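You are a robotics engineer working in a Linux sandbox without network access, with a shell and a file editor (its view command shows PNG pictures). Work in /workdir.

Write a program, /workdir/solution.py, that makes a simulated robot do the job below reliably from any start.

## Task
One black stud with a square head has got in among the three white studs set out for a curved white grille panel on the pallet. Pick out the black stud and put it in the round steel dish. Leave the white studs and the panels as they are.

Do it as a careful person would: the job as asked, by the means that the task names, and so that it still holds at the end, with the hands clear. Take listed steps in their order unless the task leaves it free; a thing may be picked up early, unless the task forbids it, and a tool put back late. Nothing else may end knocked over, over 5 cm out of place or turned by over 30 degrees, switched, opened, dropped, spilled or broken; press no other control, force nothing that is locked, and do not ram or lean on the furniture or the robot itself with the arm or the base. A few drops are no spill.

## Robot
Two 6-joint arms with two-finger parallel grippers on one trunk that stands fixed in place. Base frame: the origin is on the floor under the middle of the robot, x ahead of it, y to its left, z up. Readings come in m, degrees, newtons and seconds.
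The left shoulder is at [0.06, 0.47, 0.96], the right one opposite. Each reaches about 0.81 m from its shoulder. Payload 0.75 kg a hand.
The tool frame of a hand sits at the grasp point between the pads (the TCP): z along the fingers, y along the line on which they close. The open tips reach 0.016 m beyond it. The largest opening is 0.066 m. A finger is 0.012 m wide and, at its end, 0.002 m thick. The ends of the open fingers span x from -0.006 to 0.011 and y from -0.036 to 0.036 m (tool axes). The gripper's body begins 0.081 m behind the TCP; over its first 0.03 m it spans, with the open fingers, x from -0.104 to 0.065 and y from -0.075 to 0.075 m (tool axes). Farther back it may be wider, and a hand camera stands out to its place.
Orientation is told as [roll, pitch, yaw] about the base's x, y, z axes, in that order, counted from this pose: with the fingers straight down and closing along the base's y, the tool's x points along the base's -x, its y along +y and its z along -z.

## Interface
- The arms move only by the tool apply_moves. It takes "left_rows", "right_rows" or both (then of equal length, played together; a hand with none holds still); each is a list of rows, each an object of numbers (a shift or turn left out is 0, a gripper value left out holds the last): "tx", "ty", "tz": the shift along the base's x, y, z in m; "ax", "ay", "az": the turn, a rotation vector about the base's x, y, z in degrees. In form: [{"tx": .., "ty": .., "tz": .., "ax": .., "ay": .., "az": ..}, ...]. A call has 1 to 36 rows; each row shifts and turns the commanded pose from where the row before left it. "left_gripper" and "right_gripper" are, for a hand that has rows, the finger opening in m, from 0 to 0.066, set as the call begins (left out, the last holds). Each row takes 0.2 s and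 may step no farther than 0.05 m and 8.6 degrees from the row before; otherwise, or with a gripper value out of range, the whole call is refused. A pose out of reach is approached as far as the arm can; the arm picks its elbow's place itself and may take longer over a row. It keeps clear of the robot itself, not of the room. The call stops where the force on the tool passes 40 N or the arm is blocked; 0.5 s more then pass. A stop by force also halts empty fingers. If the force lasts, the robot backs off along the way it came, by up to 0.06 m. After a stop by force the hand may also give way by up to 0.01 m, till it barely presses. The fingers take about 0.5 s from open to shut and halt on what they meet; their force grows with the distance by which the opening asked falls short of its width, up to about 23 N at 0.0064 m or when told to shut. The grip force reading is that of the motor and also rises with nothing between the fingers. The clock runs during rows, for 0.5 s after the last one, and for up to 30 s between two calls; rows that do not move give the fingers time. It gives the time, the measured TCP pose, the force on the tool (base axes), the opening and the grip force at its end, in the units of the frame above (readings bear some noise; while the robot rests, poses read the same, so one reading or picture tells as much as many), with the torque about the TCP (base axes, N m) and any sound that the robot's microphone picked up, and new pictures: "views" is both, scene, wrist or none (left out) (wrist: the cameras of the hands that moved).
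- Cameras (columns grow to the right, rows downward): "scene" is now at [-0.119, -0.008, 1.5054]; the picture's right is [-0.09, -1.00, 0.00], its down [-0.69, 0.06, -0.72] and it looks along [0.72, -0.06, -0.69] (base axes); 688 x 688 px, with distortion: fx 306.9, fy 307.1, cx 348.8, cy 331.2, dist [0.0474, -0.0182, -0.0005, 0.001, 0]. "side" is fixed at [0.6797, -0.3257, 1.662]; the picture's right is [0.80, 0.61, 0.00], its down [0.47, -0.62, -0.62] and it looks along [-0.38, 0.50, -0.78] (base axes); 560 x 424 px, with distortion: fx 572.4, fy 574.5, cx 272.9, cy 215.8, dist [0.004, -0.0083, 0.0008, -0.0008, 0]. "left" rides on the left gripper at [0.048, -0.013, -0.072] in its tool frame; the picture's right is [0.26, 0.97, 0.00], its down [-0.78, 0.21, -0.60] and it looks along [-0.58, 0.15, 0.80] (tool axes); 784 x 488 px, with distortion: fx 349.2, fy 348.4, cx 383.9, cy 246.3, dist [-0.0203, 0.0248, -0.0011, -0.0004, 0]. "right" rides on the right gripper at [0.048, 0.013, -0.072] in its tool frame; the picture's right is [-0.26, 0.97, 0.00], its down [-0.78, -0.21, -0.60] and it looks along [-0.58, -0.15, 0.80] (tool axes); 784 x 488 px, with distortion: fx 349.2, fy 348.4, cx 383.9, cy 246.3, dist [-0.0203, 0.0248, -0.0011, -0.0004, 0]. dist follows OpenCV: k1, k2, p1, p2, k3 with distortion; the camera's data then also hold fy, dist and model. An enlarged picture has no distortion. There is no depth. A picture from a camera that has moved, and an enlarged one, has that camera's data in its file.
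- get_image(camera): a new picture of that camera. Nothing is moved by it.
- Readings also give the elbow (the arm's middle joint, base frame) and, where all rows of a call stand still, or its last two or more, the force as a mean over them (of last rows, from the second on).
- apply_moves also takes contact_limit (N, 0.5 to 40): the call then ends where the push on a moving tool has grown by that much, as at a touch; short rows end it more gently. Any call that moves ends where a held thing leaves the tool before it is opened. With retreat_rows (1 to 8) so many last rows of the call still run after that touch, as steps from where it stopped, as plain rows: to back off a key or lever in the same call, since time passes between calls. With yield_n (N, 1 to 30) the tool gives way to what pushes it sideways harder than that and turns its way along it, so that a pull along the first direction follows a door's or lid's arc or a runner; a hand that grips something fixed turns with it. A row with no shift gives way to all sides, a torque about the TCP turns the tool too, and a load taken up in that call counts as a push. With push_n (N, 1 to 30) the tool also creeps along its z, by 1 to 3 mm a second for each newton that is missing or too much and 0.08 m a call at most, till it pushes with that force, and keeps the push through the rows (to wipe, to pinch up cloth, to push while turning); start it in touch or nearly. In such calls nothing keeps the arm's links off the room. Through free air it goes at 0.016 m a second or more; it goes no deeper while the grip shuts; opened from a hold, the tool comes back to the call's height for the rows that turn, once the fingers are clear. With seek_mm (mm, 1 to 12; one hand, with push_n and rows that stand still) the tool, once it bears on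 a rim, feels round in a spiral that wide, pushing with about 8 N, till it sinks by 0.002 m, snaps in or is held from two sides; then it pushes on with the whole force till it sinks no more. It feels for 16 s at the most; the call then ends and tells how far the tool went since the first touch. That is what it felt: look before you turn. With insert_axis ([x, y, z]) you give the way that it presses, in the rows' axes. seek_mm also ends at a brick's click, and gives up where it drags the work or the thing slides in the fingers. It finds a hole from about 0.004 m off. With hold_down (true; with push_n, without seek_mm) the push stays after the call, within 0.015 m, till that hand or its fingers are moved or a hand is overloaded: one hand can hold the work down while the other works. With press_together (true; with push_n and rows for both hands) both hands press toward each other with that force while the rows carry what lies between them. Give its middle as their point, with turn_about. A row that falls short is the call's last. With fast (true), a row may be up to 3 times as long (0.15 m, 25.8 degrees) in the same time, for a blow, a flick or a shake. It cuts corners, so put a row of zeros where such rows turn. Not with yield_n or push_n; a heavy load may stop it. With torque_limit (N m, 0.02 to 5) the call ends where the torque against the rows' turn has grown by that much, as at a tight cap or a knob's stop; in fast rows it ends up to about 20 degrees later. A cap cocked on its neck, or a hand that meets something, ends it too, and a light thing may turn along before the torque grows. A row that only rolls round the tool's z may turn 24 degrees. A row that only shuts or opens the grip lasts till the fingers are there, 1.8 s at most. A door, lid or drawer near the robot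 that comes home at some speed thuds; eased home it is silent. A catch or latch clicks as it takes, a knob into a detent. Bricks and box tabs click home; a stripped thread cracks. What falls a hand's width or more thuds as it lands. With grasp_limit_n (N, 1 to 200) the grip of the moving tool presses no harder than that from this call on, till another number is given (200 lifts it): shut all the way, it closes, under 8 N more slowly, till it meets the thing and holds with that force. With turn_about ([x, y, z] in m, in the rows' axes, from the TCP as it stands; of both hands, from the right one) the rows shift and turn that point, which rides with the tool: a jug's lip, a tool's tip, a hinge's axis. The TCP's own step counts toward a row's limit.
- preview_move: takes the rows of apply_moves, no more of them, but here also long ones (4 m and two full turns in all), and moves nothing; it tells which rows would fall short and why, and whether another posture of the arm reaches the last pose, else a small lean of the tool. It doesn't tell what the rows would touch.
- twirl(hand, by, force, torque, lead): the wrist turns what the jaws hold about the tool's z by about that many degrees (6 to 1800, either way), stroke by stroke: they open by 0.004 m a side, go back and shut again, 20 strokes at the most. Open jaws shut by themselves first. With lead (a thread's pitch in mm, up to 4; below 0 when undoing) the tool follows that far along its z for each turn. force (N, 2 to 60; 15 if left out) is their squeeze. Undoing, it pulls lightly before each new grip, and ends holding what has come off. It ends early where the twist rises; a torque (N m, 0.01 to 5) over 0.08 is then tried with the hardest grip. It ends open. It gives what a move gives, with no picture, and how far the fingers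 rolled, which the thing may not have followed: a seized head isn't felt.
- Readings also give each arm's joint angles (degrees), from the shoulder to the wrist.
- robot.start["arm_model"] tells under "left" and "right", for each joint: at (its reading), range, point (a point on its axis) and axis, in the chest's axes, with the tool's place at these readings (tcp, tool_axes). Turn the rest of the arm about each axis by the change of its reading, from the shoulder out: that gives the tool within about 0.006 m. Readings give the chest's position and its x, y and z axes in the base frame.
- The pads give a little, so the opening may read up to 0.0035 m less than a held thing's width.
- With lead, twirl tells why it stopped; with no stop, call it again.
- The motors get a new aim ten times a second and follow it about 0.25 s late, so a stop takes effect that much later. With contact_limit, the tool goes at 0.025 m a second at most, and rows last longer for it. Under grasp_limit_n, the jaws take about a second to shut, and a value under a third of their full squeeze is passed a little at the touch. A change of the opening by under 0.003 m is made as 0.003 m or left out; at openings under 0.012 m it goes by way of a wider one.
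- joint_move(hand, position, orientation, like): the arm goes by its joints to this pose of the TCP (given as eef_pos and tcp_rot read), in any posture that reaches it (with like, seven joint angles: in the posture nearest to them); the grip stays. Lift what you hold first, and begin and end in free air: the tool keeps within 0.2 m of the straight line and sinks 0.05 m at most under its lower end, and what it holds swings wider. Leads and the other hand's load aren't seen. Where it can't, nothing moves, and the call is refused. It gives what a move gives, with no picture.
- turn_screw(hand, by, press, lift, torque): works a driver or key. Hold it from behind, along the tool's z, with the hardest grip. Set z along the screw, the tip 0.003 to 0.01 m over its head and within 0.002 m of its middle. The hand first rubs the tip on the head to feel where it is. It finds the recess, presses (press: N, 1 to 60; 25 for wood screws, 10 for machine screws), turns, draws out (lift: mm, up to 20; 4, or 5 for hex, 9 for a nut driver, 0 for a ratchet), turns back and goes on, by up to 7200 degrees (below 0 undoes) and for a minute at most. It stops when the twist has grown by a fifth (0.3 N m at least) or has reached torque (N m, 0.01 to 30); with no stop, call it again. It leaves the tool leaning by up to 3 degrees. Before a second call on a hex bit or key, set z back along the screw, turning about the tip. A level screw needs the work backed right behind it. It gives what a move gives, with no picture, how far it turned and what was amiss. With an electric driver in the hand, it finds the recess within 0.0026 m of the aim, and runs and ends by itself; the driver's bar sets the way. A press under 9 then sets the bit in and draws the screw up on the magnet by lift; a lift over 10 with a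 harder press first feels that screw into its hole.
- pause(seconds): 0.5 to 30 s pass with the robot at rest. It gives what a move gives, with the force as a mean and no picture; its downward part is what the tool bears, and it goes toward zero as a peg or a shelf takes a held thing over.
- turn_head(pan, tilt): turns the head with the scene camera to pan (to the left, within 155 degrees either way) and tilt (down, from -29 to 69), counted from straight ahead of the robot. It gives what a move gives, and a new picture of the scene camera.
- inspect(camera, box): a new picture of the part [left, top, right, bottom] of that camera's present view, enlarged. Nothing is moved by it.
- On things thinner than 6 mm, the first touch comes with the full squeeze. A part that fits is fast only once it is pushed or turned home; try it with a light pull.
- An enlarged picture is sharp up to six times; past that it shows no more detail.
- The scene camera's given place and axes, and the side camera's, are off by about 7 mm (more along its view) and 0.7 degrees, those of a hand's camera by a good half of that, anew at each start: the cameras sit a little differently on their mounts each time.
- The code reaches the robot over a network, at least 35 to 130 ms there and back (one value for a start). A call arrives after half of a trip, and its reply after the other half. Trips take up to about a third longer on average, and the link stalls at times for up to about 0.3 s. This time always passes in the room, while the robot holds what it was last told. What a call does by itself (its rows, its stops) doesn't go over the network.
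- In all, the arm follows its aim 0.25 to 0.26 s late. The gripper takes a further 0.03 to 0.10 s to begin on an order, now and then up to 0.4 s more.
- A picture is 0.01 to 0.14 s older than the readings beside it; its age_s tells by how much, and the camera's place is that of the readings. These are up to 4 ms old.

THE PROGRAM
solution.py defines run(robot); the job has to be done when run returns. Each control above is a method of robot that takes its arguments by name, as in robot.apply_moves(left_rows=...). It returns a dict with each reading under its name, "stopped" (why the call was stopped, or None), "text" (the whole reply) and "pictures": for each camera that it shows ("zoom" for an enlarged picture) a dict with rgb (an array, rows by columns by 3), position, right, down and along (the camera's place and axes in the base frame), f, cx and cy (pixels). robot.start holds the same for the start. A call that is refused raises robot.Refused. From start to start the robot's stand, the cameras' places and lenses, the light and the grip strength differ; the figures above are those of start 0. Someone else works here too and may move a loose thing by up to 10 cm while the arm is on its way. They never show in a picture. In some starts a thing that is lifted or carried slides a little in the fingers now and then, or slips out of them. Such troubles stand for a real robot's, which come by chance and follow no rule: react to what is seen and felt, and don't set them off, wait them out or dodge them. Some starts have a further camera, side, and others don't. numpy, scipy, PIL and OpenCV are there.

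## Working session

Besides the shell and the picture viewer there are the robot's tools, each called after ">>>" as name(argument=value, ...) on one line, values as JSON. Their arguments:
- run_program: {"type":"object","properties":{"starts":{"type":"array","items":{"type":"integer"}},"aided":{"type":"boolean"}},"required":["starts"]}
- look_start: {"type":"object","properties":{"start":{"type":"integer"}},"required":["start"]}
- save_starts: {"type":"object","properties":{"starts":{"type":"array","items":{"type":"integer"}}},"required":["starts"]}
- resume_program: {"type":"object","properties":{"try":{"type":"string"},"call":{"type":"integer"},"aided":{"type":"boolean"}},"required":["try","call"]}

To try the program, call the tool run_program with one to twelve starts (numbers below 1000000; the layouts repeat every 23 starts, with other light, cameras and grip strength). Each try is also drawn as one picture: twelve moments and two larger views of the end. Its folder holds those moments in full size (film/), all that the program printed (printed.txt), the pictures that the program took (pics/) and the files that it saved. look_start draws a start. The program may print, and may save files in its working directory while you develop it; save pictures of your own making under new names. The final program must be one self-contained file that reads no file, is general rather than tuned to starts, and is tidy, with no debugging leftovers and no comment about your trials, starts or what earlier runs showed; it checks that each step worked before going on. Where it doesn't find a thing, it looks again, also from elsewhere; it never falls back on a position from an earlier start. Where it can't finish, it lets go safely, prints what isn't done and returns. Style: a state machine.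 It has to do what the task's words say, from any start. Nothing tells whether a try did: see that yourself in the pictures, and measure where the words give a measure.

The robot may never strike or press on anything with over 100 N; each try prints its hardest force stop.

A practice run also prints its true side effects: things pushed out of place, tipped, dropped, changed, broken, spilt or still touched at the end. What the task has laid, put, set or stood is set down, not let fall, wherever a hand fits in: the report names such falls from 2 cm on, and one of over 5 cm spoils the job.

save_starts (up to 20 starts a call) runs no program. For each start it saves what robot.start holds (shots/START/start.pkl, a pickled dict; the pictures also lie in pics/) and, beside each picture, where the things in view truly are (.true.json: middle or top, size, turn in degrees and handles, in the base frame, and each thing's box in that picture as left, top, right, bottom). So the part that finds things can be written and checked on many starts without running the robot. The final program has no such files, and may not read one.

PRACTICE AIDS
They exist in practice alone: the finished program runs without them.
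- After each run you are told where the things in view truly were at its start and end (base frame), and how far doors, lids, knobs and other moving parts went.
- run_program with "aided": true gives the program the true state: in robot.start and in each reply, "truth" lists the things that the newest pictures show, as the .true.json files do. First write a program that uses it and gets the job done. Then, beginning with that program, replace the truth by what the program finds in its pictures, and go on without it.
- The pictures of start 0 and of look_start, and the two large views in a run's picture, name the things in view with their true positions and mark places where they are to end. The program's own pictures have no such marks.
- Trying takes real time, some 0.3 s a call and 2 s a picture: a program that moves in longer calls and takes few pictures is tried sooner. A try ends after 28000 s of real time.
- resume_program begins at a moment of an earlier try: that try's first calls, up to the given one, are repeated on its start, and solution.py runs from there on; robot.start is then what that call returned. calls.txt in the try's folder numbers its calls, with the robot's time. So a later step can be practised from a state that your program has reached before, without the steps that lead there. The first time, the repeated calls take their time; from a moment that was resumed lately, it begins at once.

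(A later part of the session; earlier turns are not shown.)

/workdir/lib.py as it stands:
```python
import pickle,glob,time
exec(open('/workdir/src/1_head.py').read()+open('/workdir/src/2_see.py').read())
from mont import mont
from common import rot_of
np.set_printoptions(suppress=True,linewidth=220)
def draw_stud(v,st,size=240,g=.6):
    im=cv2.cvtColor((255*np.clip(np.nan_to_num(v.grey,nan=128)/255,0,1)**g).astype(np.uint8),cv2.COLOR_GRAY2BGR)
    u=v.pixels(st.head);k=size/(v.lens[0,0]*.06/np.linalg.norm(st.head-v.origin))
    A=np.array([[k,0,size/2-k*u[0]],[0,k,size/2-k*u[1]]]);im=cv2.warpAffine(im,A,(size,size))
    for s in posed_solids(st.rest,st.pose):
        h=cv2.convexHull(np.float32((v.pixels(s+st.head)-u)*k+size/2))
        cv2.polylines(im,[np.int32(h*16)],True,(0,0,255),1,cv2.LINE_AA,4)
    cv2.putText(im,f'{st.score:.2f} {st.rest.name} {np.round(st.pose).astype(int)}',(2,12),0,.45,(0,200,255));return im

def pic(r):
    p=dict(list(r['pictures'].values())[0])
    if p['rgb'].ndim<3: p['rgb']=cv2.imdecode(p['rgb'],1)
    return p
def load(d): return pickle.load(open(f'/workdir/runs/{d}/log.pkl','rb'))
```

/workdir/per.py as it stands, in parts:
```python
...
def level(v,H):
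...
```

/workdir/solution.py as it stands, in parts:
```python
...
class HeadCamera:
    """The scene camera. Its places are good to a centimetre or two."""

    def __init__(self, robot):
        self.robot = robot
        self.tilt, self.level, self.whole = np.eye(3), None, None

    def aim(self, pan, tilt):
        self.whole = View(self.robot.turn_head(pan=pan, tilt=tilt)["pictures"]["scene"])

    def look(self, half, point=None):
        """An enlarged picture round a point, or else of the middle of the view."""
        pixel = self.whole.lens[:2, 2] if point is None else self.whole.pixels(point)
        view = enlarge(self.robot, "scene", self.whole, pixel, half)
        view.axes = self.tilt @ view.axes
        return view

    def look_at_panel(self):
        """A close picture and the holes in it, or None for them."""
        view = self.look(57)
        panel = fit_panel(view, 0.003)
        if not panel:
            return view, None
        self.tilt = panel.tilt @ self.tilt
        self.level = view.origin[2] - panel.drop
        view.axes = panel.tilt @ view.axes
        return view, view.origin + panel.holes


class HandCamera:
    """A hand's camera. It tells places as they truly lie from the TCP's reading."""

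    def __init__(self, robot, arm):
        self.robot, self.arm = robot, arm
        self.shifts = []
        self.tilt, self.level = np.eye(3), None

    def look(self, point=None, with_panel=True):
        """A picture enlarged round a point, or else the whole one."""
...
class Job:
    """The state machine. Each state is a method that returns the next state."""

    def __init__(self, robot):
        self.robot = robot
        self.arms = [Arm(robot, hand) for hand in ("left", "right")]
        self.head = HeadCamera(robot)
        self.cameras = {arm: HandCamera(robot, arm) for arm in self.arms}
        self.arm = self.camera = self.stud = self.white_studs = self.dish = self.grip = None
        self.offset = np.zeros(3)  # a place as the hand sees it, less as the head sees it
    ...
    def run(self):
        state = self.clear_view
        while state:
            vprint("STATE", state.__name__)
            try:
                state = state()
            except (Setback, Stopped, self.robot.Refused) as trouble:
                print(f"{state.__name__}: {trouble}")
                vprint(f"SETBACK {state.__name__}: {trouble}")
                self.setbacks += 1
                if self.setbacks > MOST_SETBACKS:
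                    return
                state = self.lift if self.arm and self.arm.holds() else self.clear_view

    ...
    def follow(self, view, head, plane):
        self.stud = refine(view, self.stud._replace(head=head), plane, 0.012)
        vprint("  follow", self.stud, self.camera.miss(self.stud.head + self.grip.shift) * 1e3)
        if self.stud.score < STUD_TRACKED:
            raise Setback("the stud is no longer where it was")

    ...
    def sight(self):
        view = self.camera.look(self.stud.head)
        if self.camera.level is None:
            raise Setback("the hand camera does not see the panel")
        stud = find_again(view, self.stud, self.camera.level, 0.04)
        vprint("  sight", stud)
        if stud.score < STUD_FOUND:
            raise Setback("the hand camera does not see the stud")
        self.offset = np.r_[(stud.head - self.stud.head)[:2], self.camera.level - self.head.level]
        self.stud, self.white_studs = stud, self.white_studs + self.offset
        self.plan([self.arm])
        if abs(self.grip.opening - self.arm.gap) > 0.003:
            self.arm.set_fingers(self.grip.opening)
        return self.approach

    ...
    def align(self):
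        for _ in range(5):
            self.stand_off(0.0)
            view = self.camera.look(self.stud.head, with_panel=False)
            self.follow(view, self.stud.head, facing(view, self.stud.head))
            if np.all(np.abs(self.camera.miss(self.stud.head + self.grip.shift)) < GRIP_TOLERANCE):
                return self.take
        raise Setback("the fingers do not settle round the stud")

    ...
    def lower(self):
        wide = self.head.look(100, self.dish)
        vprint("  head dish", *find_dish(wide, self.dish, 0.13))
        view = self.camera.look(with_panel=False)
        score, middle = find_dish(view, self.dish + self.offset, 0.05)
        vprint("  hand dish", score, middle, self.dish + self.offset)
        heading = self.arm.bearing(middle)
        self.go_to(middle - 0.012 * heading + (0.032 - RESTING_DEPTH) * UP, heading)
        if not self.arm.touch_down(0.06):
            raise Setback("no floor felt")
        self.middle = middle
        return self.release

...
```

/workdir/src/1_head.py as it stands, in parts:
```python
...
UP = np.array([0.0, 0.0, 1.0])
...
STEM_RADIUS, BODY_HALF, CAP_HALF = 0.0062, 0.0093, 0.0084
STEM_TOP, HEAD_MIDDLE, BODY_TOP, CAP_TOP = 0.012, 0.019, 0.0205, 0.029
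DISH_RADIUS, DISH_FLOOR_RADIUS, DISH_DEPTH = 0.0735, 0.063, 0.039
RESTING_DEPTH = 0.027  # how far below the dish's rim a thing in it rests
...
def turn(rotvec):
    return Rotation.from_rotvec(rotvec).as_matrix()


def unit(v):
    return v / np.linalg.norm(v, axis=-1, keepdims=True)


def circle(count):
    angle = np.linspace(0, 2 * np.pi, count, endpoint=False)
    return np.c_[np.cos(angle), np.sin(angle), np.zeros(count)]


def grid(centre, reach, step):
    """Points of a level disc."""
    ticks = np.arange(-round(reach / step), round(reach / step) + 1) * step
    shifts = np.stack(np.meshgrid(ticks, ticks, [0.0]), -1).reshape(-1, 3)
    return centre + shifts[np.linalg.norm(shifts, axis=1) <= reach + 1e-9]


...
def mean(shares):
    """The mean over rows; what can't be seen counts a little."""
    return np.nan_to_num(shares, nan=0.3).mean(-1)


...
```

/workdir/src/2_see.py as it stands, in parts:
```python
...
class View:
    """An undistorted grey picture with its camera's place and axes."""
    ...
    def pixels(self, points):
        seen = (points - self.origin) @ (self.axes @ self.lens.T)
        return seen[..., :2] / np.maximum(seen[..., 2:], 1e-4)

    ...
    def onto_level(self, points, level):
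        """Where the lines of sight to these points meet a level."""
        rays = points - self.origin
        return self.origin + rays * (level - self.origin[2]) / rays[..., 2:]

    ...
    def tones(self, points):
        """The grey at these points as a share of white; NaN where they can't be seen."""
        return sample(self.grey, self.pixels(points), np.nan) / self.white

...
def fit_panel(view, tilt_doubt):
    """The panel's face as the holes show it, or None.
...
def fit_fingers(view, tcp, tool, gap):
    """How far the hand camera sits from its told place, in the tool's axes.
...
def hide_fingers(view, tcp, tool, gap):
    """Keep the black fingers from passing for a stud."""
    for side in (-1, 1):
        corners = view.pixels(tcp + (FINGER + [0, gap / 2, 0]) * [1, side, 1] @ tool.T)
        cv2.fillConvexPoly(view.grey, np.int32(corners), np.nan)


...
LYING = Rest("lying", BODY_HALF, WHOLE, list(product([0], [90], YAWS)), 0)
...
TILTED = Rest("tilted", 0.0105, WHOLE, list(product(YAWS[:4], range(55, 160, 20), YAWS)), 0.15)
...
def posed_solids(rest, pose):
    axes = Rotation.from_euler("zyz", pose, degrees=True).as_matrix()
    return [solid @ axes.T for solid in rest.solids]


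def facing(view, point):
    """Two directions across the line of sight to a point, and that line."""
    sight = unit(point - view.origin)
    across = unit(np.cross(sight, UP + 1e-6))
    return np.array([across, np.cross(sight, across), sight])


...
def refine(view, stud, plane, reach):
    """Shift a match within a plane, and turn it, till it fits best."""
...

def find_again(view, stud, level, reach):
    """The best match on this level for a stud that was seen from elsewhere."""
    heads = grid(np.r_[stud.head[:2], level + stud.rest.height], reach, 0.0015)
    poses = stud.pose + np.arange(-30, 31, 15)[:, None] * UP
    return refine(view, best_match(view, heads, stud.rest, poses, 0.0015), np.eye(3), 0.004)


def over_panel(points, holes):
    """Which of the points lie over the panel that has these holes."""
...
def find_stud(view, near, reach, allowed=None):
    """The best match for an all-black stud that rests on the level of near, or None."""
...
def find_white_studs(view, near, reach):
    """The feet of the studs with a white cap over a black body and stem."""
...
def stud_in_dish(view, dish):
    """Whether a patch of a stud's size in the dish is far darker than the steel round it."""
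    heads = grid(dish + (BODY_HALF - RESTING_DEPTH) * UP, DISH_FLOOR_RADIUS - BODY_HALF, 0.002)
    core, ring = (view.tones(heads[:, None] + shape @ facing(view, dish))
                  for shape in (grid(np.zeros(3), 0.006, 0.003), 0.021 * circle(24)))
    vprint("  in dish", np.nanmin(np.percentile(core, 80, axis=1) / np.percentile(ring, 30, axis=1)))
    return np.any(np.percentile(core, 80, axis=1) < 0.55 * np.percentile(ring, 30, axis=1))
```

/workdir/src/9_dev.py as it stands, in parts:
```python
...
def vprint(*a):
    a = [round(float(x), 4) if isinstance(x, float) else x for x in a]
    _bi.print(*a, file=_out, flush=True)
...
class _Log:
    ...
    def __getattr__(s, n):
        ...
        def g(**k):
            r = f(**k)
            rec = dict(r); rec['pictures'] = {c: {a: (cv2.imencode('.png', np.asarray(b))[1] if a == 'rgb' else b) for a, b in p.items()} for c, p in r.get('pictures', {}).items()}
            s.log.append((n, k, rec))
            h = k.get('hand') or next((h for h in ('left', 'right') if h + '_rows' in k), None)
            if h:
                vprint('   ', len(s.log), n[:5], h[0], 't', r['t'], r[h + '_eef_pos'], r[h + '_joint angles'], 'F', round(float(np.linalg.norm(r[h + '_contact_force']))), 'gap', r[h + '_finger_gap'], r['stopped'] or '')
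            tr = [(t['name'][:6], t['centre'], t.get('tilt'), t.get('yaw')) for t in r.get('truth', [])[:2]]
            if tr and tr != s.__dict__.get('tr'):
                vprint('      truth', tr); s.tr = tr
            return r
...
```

```bash
cd /workdir && cat > src/3_arm.py <<'E'


# ---------------------------------------------------------------- moving

WAIST, SHOULDER, ELBOW, ROLL, PITCH, TWIST = range(6)
REAL_JOINTS = [0, 1, 3, 4, 5, 6]
TOOL_DOWN = np.diag([-1.0, 1.0, -1.0])
GRIP_PLACE = np.array([0.003, 0.0, 0.006])  # where in the tool frame the stud's head is held
PARKED = np.radians([10, -10, 45, 0, 100, 0])
STEEPEST = np.radians(92)
ELBOW_SHARE = 0.3  # how much of the shoulder's turn the elbow follows
SINKING = np.array([0, 1, ELBOW_SHARE, 0, 0, 0]) / 0.8  # turns that lower the hand, per metre


class Setback(Exception):
    """A step did not work."""


def heading_of(tool):
    """The level direction in which the fingers lean."""
    return unit(np.cross(tool[:, 1], UP))


def steepness(tool):
    """How far the fingers point below the level."""
    return np.arctan2(-tool[2, 2], tool[:, 2] @ heading_of(tool))


class Arm:
    """One arm, moved by its joints so that their sag and friction can be allowed for."""

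    def __init__(self, robot, hand):
        self.robot, self.hand = robot, hand
        model, chest = robot.start["arm_model"][hand], np.array(robot.start["chest position"])
        self.zero = np.radians(model["at"])[REAL_JOINTS]
        self.pivots = np.array(model["point"])[REAL_JOINTS] + chest
        self.hinges = unit(np.array(model["axis"])[REAL_JOINTS])
        self.home = (model["tcp"] + chest,
                     Rotation.from_matrix(np.transpose(model["tool_axes"])).as_matrix())
        # The elbow stays bent and the wrist never flips.
        self.limits = np.radians(model["range"])[REAL_JOINTS]
        self.limits[[ELBOW, ROLL, PITCH], 0] = np.radians([20, -80, 12])
        self.limits[ROLL, 1] = np.radians(80)
        # Command less reading after a move each way; kept up to date as the arm works.
        self.lag = {"down": np.radians([0, -0.5, -0.5, 0, -0.2, 0]),
                    "up": np.radians([0, -3.0, -0.3, 0, -0.4, 0])}
        self.way = "up"
        self.tilt = np.eye(3)  # the turn from the tool's axes as read to the true ones
        self.shut = False
        self.read(robot.start)
        self.command = self.angles

    def pose(self, angles):
        tcp, tool = self.home
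        turns = turn(self.hinges * (angles - self.zero)[:, None])
        for rotation, pivot in zip(turns[::-1], self.pivots[::-1]):
            tcp, tool = pivot + rotation @ (tcp - pivot), rotation @ tool
        return tcp, tool

    def true_pose(self, angles):
        tcp, tool = self.pose(angles)
        return tcp, self.tilt @ tool

    def read(self, reply):
        """Take in the readings; the angles come from the pose, which is told more finely."""
        self.tcp = np.array(reply[self.hand + "_eef_pos"])
        self.tool = Rotation.from_euler(
            "xyz", reply[self.hand + "_tcp_rot"], degrees=True).as_matrix() @ TOOL_DOWN
        self.gap = reply[self.hand + "_finger_gap"]
        told = np.radians(reply[self.hand + "_joint angles"])[REAL_JOINTS]

        def errors(angles):
            tcp, tool = self.pose(angles)
            return np.r_[(tcp - self.tcp) / 0.2, (tool - self.tool).ravel(), (angles - told) / 5]

        self.angles = least_squares(errors, told, method="lm").x

    def holds(self):
        return self.shut and self.gap > 0.008

    def grip_point(self):
        return self.tcp + self.tilt @ self.tool @ GRIP_PLACE

    def bearing(self, point):
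        return unit((point - self.pivots[SHOULDER]) * [1, 1, 0])

    def angles_for(self, point, heading, elbow=None):
        """Angles that put the grip place at a point, or None if it is out of reach.

        The fingers close level and lean toward the heading. The elbow takes the given
        angle, or else follows the shoulder; it bends more where the point is near.
        """
        def solve(last_condition):
            def errors(angles):
                tcp, tool = self.true_pose(angles)
                return np.r_[(tcp + tool @ GRIP_PLACE - point) / 0.2,
                             tool[:, 1] - np.cross(UP, heading), last_condition(angles, tool)]

            fit = least_squares(errors, np.radians([40, 45, 35, 0, 70, 0]),
                                bounds=self.limits.T, max_nfev=40)
            return fit.x if np.abs(fit.fun).max() < 0.002 else None

        def elbow_error(angles, _):
            following = self.angles[ELBOW] + ELBOW_SHARE * (angles - self.angles)[SHOULDER]
            return angles[ELBOW] - (elbow or following)

        angles = solve(elbow_error)
        if angles is None or steepness(self.true_pose(angles)[1]) > STEEPEST:
            angles = solve(lambda _, tool: steepness(tool) - STEEPEST)
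        return angles

    def go_to(self, point, heading, elbow=None):
        angles = self.angles_for(point, heading, elbow)
        if angles is None:
            raise Setback("the place is out of reach")
        self.move(angles)

    def move(self, goal, learn=True):
        """Go to these angles.

        Near full stretch, the friction of a shoulder and an elbow that turn against
        each other reads as a large force. So they take turns, the raising one first.
        """
        step = (goal - self.angles)[[SHOULDER, ELBOW]]
        if step.min() < -0.04 and step.max() > 0.04:
            via = self.angles.copy()
            via[[SHOULDER, ELBOW]] += np.minimum(step, 0)
            self.way = "up"
            self.drive(via + self.lag["up"])
            step = np.maximum(step, 0)
        sinking = step @ [1, 0.6]
        if abs(sinking) > 0.004:
            self.way = "down" if sinking > 0 else "up"
        self.drive(goal + self.lag[self.way])
        lag = self.command - self.angles
        if learn and np.abs(lag - self.lag[self.way]).max() < np.radians(2.5):
            self.lag[self.way] = lag

    def rise(self, height):
        self.move(self.angles - height * SINKING)

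    def touch_down(self, depth):
        """Go on sinking in small steps till the hand is held up; tells whether it was."""
        def lag():
            return self.tcp[2] - self.pose(self.command)[0][2]

        free = lag()
        for _ in range(round(depth / 0.005)):
            self.drive(self.command + 0.005 * SINKING)
            if lag() > free + 0.006:
                self.drive(self.command - 0.005 * SINKING)
                return True
        return False

    def park(self):
        """Go to the side, out of the head camera's way."""
        if np.abs(self.angles - PARKED).max() > 0.1:
            self.move(PARKED, learn=False)

    def drive(self, command):
        tcp, tool = self.pose(command)
        orientation = Rotation.from_matrix(tool @ TOOL_DOWN).as_euler("xyz", degrees=True)
        reply = self.robot.joint_move(hand=self.hand, position=tcp.tolist(),
                                      orientation=orientation.tolist(),
                                      like=np.insert(np.degrees(command), 2, 0).tolist())
        self.command = command
        self.finish(reply)

    def set_fingers(self, opening):
        self.shut = opening == 0
        self.finish(self.robot.apply_moves(**{self.hand + "_rows": [{"tz": 0.0}] * 3,
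                                              self.hand + "_gripper": float(opening)}))

    def finish(self, reply):
        self.read(reply)
        if reply["stopped"]:
            raise Setback(reply["stopped"])
        if self.shut and not self.holds():
            raise Setback("the fingers hold nothing")
E
cat > src/35_plan.py <<'E'


# ---------------------------------------------------------------- choosing a grip

REACH_ELBOW, GRIP_ELBOW = np.radians([27, 30])
LOWEST_GRIP = 0.0135  # the grip place's height at which the fingertips just clear the ground
FINGER_ROOM = 0.007
FINGER_BACK = 1e-3 * np.array([[4, 2, 16], [12, 9, 0], [16, 17, -20], [-15, 15, -20]])
CAMERA_EDGE = 1e-3 * np.array([[65, -25, -76], [65, 0, -76], [65, 25, -76]])

Grip = namedtuple("Grip", "cost arm heading steep shift opening")


def posts(tops, radius):
    """Obstacles as upright posts: the middle of the top, and the radius."""
    return np.c_[tops, np.full(len(tops), radius)]


def clearance(points, obstacles):
    """The least distance from the points to the posts; below 0 inside one."""
    gaps = points[:, None] - obstacles[:, :3]
    aside, above = np.linalg.norm(gaps[..., :2], axis=2) - obstacles[:, 3], gaps[..., 2]
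    outside = np.hypot(np.maximum(aside, 0), np.maximum(above, 0))
    return np.where(outside > 0, outside, np.maximum(aside, above)).min(initial=1.0)


def rate_grip(arm, swing, stud, obstacles):
    """The grip that comes in so many degrees off the arm's own line, or None."""
    heading = turn(np.radians(swing) * UP) @ arm.bearing(stud.head)
    across = np.cross(UP, heading)
    extent = np.concatenate(posed_solids(stud.rest, stud.pose)) @ across
    shift = across * (extent.min() + extent.max()) / 2 + UP * max(LOWEST_GRIP - stud.rest.height, 0)
    opening = np.ptp(extent) + 2 * FINGER_ROOM
    angles = arm.angles_for(stud.head + shift, heading, GRIP_ELBOW)
    if angles is None:
        return None
    tcp, tool = arm.true_pose(angles)
    steep = steepness(tool)
    finger = FINGER_BACK + [0, opening / 2, 0]
    raised = obstacles[obstacles[:, 2] > stud.head[2] - stud.rest.height + 0.005]
    finger_room = clearance(tcp + np.r_[finger, finger * [1, -1, 1]] @ tool.T, raised)
    camera_room = clearance(tcp + CAMERA_EDGE @ tool.T, obstacles)
    if steep < np.radians(15) or camera_room < -0.004:
        return None
    skew = abs((np.degrees(np.arctan2(heading[1], heading[0])) - stud.pose[2] + 90) % 180 - 90)
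    if stud.rest in (LYING, TILTED):
        cost = min((skew / 15) ** 2, 4 + ((90 - skew) / 15) ** 2)
    else:
        cost = (min(skew, 90 - skew) / 45) ** 2
    cost += (max(45 - np.degrees(steep), 0) / 10) ** 2 + (swing / 80) ** 2
    cost += (max(0.012 - finger_room, 0) / 0.004) ** 2 + (max(0.008 - camera_room, 0) / 0.004) ** 2
    return Grip(cost, arm, heading, steep, shift, opening)


def choose_grip(arms, stud, obstacles):
    """The best way to take the stud: steep, square to it and clear of the obstacles."""
    grips = [grip for arm, swing in product(arms, range(-50, 51, 10))
             if (grip := rate_grip(arm, swing, stud, obstacles))]
    if not grips:
        raise Setback("no hand can get at the stud")
    return min(grips, key=lambda grip: grip.cost)
E
cat > src/4_job.py <<'E'


# ---------------------------------------------------------------- the cameras

CLOSE, MEDIUM, WIDE = 57, 100, 150  # half sides of the head camera's enlargements, in pixels


def enlarge(robot, camera, whole, pixel, half):
    size = np.array(whole.grey.shape[::-1])
    middle = np.clip(pixel, half, size - half)
    box = np.r_[middle - half, middle + half].astype(int).tolist()
    return View(robot.inspect(camera=camera, box=box)["pictures"]["zoom"])


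class HeadCamera:
    """The scene camera. Its places are good to a centimetre or two."""

    def __init__(self, robot):
        self.robot = robot
        self.tilt, self.level, self.whole = np.eye(3), None, None

    def aim(self, pan, tilt):
        self.whole = View(self.robot.turn_head(pan=pan, tilt=tilt)["pictures"]["scene"])

    def look(self, half, point=None):
        """A picture enlarged round a point, or else round the middle of the view."""
        pixel = self.whole.lens[:2, 2] if point is None else self.whole.pixels(point)
        view = enlarge(self.robot, "scene", self.whole, pixel, half)
        view.axes = self.tilt @ view.axes
        return view

    def look_at_panel(self):
        """A close picture, and the panel's holes in it or None."""
        view = self.look(CLOSE)
        panel = fit_panel(view, 0.003)
        if not panel:
            return view, None
        if self.level is None:
            self.tilt, self.level = panel.tilt, view.origin[2] - panel.drop
            view.axes = panel.tilt @ view.axes
        return view, view.onto_level(view.origin + panel.holes, self.level)


class HandCamera:
    """A hand's camera. It tells places as they truly lie from the TCP's reading."""

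    def __init__(self, robot, arm):
        self.robot, self.arm = robot, arm
        self.shifts, self.level = [], None

    def look(self, point, with_panel=True):
        """A picture enlarged round a point; the panel in it gives its level and the hand's tilt."""
        arm = self.arm
        whole = View(self.robot.get_image(camera=arm.hand)["pictures"][arm.hand])
        share, shift = fit_fingers(whole, arm.tcp, arm.tool, arm.gap)
        if share > 0.5:
            self.shifts.append(shift)
        shift = np.median(self.shifts, axis=0) if self.shifts else np.zeros(3)
        view = enlarge(self.robot, arm.hand, whole, whole.pixels(point), 170)
        panel = with_panel and (fit_panel(view, 0.1) or fit_panel(whole, 0.1))
        if panel:
            arm.tilt = panel.tilt
        view.axes = arm.tilt @ view.axes
        view.origin = arm.tcp + arm.tilt @ (view.origin + arm.tool @ shift - arm.tcp)
        if panel:
            self.level = view.origin[2] - panel.drop
        vprint("  look", len(self.shifts), shift * 1e3, panel and len(panel.holes), np.degrees(Rotation.from_matrix(arm.tilt).as_rotvec()), self.level)
        hide_fingers(view, arm.tcp, arm.tilt @ arm.tool, arm.gap)
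        return view


# ---------------------------------------------------------------- the job

HEAD_POSES = ((0, 37), (0, 44), (14, 39), (-14, 39), (0, 30), (28, 42), (-28, 42))  # degrees
STAND_OFFS = (0.095, 0.055, 0.028)
GRIP_TOLERANCE = np.array([0.004, 0.003, 0.004])  # in the tool's axes
CARRY_HEIGHT = 0.05
STUD_FOUND, STUD_TRACKED, DISH_FOUND = 0.42, 0.22, 0.44  # the least scores of a match
MOST_SETBACKS = 8


class Job:
    """The state machine. Each state is a method that returns the next state."""

    def __init__(self, robot):
        self.robot = robot
        self.arms = [Arm(robot, hand) for hand in ("left", "right")]
        self.head = HeadCamera(robot)
        self.cameras = {arm: HandCamera(robot, arm) for arm in self.arms}
        self.setbacks = 0
        self.first_view = None
        self.dish = None  # the middle of its rim, as the head sees it
        self.offset = np.zeros(3)  # a place as the hand sees it, less as the head sees it
        self.stud = self.obstacles = None  # as the hand sees them
        self.depth = 0.0  # how far below the panel's face the stud rests
        self.arm = self.camera = self.grip = None

    def run(self):
        state = self.clear_view
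        while state:
            vprint("STATE", state.__name__)
            try:
                state = state()
            except (Setback, self.robot.Refused) as trouble:
                print(f"Setback in {state.__name__}: {trouble}")
                vprint(f"SETBACK {state.__name__}: {trouble}")
                state = self.recover

    # Steps that the states share.

    def plan(self, arms):
        self.grip = choose_grip(arms, self.stud, self.obstacles)
        self.arm, self.camera = self.grip.arm, self.cameras[self.grip.arm]
        vprint("  plan", self.arm.hand, self.grip.cost, np.degrees(np.arctan2(*self.grip.heading[1::-1])), np.degrees(self.grip.steep), self.grip.opening)
        if abs(self.grip.opening - self.arm.gap) > 0.003:
            self.arm.set_fingers(self.grip.opening)

    def stand_off(self, distance, elbow=None):
        """Go so far from the grip, on a steep line behind and above it."""
        slope = max(self.grip.steep, np.radians(50))
        away = np.sin(slope) * UP - np.cos(slope) * self.grip.heading
        self.arm.go_to(self.stud.head + self.grip.shift + distance * away, self.grip.heading, elbow)

    def shift_places(self, shift):
        self.offset = self.offset + shift
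        self.stud = self.stud._replace(head=self.stud.head + shift)
        self.obstacles = self.obstacles + np.r_[shift, 0]

    def follow(self, view, head, plane):
        self.stud = refine(view, self.stud._replace(head=head), plane, 0.012)
        vprint("  follow", self.stud, (self.stud.head + self.grip.shift - self.arm.grip_point()) @ self.arm.tilt @ self.arm.tool * 1e3)
        if self.stud.score < STUD_TRACKED:
            raise Setback("the stud is no longer where it was")

    def dish_has_moved(self):
        """Look at the dish again, and keep its place up to date."""
        score, dish = find_dish(self.head.look(MEDIUM, self.dish), self.dish, 0.13)
        vprint("  head dish", score, dish)
        if score < DISH_FOUND or np.linalg.norm(dish - self.dish) < 0.012:
            return False
        self.dish = dish
        return True

    def travel(self, goal, heading):
        """Carry the stud in short moves, so that its way does not sag."""
        start, first = self.arm.grip_point(), heading_of(self.arm.tool)
        count = int(np.linalg.norm(goal - start) / 0.07) + 1
        for share in np.arange(1, count + 1) / count:
            self.arm.go_to(start + share * (goal - start), unit(first + share * (heading - first)))

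    def note_stud(self, stud, depth, view, holes):
        """Take a find of the head camera over, with what stands round it."""
        vprint("  studs", stud)
        if not stud or stud.score < STUD_FOUND:
            return False
        white_studs = find_white_studs(view, np.r_[stud.head[:2], self.head.level], 0.12)
        obstacles = np.r_[posts(white_studs + CAP_TOP * UP, 0.012), posts(holes, 0.018),
                          posts(self.dish + DISH_RADIUS * circle(48), 0.003)]
        self.stud, self.depth = stud._replace(head=stud.head + self.offset), depth
        self.obstacles = obstacles + np.r_[self.offset, 0]
        return True

    # The states.

    def clear_view(self):
        """Let go, and take both hands out of the way."""
        if self.arm:
            if self.arm.shut:
                self.arm.set_fingers(self.grip.opening)
            self.arm.rise(0.1)
            self.arm = None
        for arm in self.arms:
            arm.park()
        return self.find_dish

    def find_dish(self):
        """Find the dish. The job is done once the stud is seen in it."""
        for pose in HEAD_POSES:
            self.head.aim(*pose)
            if self.head.level is None and self.head.look_at_panel()[1] is None:
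                continue
            view = self.head.look(WIDE)
            self.first_view = self.first_view or view
            score, self.dish = find_dish(view, view.middle(self.head.level), 0.45)
            vprint("  dish", score, self.dish)
            if score < DISH_FOUND:
                continue
            if stud_in_dish(self.head.look(CLOSE, self.dish), self.dish):
                return self.end("Done: the black stud is in the dish.")
            if self.setbacks >= MOST_SETBACKS:
                return self.end("Not done: the black stud is not in the dish, after many attempts.")
            return self.search_panel
        return self.end("Not done: the dish was not found.")

    def search_panel(self):
        for pose in HEAD_POSES:
            self.head.aim(*pose)
            view, holes = self.head.look_at_panel()
            if holes is None:
                continue
            stud = find_stud(view, view.middle(self.head.level), 0.3,
                             lambda points: over_panel(points, holes))
            if self.note_stud(stud, 0.0, view, holes):
                return self.reach
        return self.search_pallet

    def search_pallet(self):
        """Look for a fallen stud where the pallet has darkened since the first picture."""
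        self.head.aim(*HEAD_POSES[0])
        view, holes = self.head.look_at_panel()
        pallet = self.dish - PALLET_DEPTH * UP
        spots = darkened(self.first_view, self.head.look(WIDE), pallet + BODY_HALF * UP, 0.3)
        for spot in spots if holes is not None else []:
            stud = find_stud(self.head.look(CLOSE, spot), spot - BODY_HALF * UP, 0.02)
            if self.note_stud(stud, PALLET_DEPTH, view, holes):
                return self.reach
        return self.end("Not done: the black stud was not found, and is not in the dish.")

    def reach(self):
        self.plan(self.arms)
        self.stand_off(STAND_OFFS[0], REACH_ELBOW)
        return self.sight

    def sight(self):
        """Find the stud with the hand camera; failing that, once more from a better place."""
        for last in (False, True):
            view = self.camera.look(self.stud.head)
            if self.camera.level is not None:
                ground = self.camera.level - self.depth
                self.shift_places((ground + self.stud.rest.height - self.stud.head[2]) * UP)
                stud = find_again(view, self.stud, 0.035)
                vprint("  sight", stud)
                if stud.score > STUD_FOUND:
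                    self.shift_places(stud.head - self.stud.head)
                    self.stud = stud
                    self.plan([self.arm])
                    return self.approach
            if not last:
                self.stand_off(0.8 * STAND_OFFS[0])
        raise Setback("the hand camera does not see the stud")

    def approach(self):
        for distance in STAND_OFFS[1:]:
            self.stand_off(distance)
            view = self.camera.look(self.stud.head)
            height = self.camera.level - self.depth + self.stud.rest.height
            self.follow(view, np.r_[self.stud.head[:2], height], np.eye(3))
        return self.align

    def align(self):
        """Move on till the hand camera shows the stud's head between the pads."""
        for _ in range(6):
            self.stand_off(0.0)
            view = self.camera.look(self.stud.head, with_panel=False)
            self.follow(view, self.stud.head, facing(view, self.stud.head))
            miss = self.stud.head + self.grip.shift - self.arm.grip_point()
            if np.all(np.abs(miss @ self.arm.tilt @ self.arm.tool) < GRIP_TOLERANCE):
                return self.take
        raise Setback("the fingers do not settle round the stud")

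    def take(self):
        """From here on, each move of the arm checks that the stud is still held."""
        self.arm.set_fingers(0.0)
        return self.lift

    def lift(self):
        self.arm.rise(max(self.camera.level + CARRY_HEIGHT - self.arm.grip_point()[2], 0) + 0.003)
        return self.carry

    def carry(self):
        self.dish_has_moved()
        goal = self.dish + self.offset + CARRY_HEIGHT * UP
        self.travel(goal, self.arm.bearing(goal))
        if self.dish_has_moved():
            raise Setback("the dish has moved")
        return self.lower

    def lower(self):
        rim = self.dish + self.offset
        self.arm.go_to(rim + (0.032 - RESTING_DEPTH) * UP, self.arm.bearing(rim))
        if not self.arm.touch_down(0.06) or self.arm.grip_point()[2] > rim[2] + 0.004:
            raise Setback("the dish's floor was not felt")
        if self.dish_has_moved():
            raise Setback("the dish has moved")
        return self.clear_view

    def recover(self):
        self.setbacks += 1
        if self.setbacks > MOST_SETBACKS + 3:
            return self.end("Not done: the arm does not move as told.")
        if not (self.arm and self.arm.holds()) or self.setbacks > MOST_SETBACKS + 1:
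            return self.clear_view
        return self.lift if self.setbacks < MOST_SETBACKS else self.put_back

    def put_back(self):
        """Set the stud down where it was taken, before giving up."""
        self.lift()
        self.travel(np.r_[self.stud.head[:2], self.camera.level + CARRY_HEIGHT], self.grip.heading)
        self.stand_off(0.012)
        self.arm.touch_down(0.03)
        return self.clear_view

    @staticmethod
    def end(message):
        print(message)


def run(robot):
    Job(robot).run()
E
python - <<'E'
p='/workdir/src/2_see.py';s=open(p).read()
s=s.replace('''def find_again(view, stud, level, reach):
    """The best match on this level for a stud that was seen from elsewhere."""
    heads = grid(np.r_[stud.head[:2], level + stud.rest.height], reach, 0.0015)
''','''def find_again(view, stud, reach):
    """The best match for a stud that was seen from elsewhere."""
    heads = grid(stud.head, reach, 0.0015)
''')
s+='''

def darkened(before, now, near, reach):
    """The spots on the level of near that have darkened most between two pictures."""
    spots = grid(near, reach, 0.003)
    patches = spots[:, None] + grid(np.zeros(3), 0.006, 0.003) @ facing(now, near)
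    shares = (now.tones(patches).mean(1) + 0.02) / (before.tones(patches).mean(1) + 0.02)
    shares = np.nan_to_num(shares, nan=1.0)
    found = []
    while shares.min() < 0.7 and len(found) < 4:
        found.append(spots[shares.argmin()])
        shares[np.linalg.norm(spots - found[-1], axis=1) < 0.03] = 1
    return found
'''
open(p,'w').write(s)
p='/workdir/src/1_head.py';s=open(p).read()
s=s.replace("rests\n","rests\nPALLET_DEPTH = 0.04  # how far the pallet lies below the panel's face and the dish's rim\n",1)
open(p,'w').write(s)
E
cat > mk.sh <<'E'
cd /workdir; cat src/1_head.py src/2_see.py src/3_arm.py src/35_plan.py src/4_job.py > solution.py
if [ "$1" = final ]; then sed -i '/^ *vprint(/d' solution.py; else cat src/9_dev.py $1 >> solution.py; fi
E
sh mk.sh; cat > c9.py <<'E'
from lib import *
exec(open('src/3_arm.py').read()+open('src/35_plan.py').read())
class R: start=pickle.load(open('shots/2/start.pkl','rb'))
arms=[Arm(R,h) for h in('left','right')];a=arms[1];print(np.degrees(a.limits).round().tolist())
for x in (.3,.38,.45,.55,.62,.66,.675,.685,.695,.705,.72):
    t=time.time();p=np.array([x,0,.975]);o=[]
    for sw in (0,-.5):
        q=a.angles_for(p,turn(sw*UP)@a.bearing(p),GRIP_ELBOW);o.append(None if q is None else (np.degrees(q).round().astype(int).tolist(),round(np.degrees(steepness(a.pose(q)[1])))))
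    print(x,o,round(time.time()-t,2))
E
python c9.py; python -m pyflakes solution.py 2>/dev/null | head
```

```text
[[-175.0, 175.0], [-104.0, 70.0], [20.0, 178.0], [-80.0, 80.0], [12.0, 126.0], [-175.0, 175.0]]
0.3 [([63, 40, 44, 0, 98, 0], 92), ([62, 40, 45, 1, 97, 28], 92)] 0.05
0.38 [([56, 48, 30, 0, 98, 0], 86), ([57, 48, 30, -2, 98, 29], 85)] 0.02
0.45 [([50, 49, 30, 0, 86, 0], 74), ([53, 49, 30, -9, 86, 31], 72)] 0.02
0.55 [([44, 51, 30, 0, 65, 0], 56), ([50, 52, 30, -23, 66, 38], 51)] 0.02
0.62 [([40, 55, 30, 0, 46, 0], 41), ([48, 57, 30, -43, 49, 53], 31)] 0.02
0.66 [([38, 58, 30, 0, 32, 0], 30), ([47, 63, 30, -74, 39, 79], 13)] 0.03
0.675 [([37, 59, 30, 0, 25, 0], 25), None] 0.06
0.685 [([37, 61, 30, 0, 20, 0], 21), None] 0.05
0.695 [([37, 62, 30, 0, 14, 0], 16), None] 0.06
0.705 [None, None] 0.09
0.72 [None, None] 0.09
```

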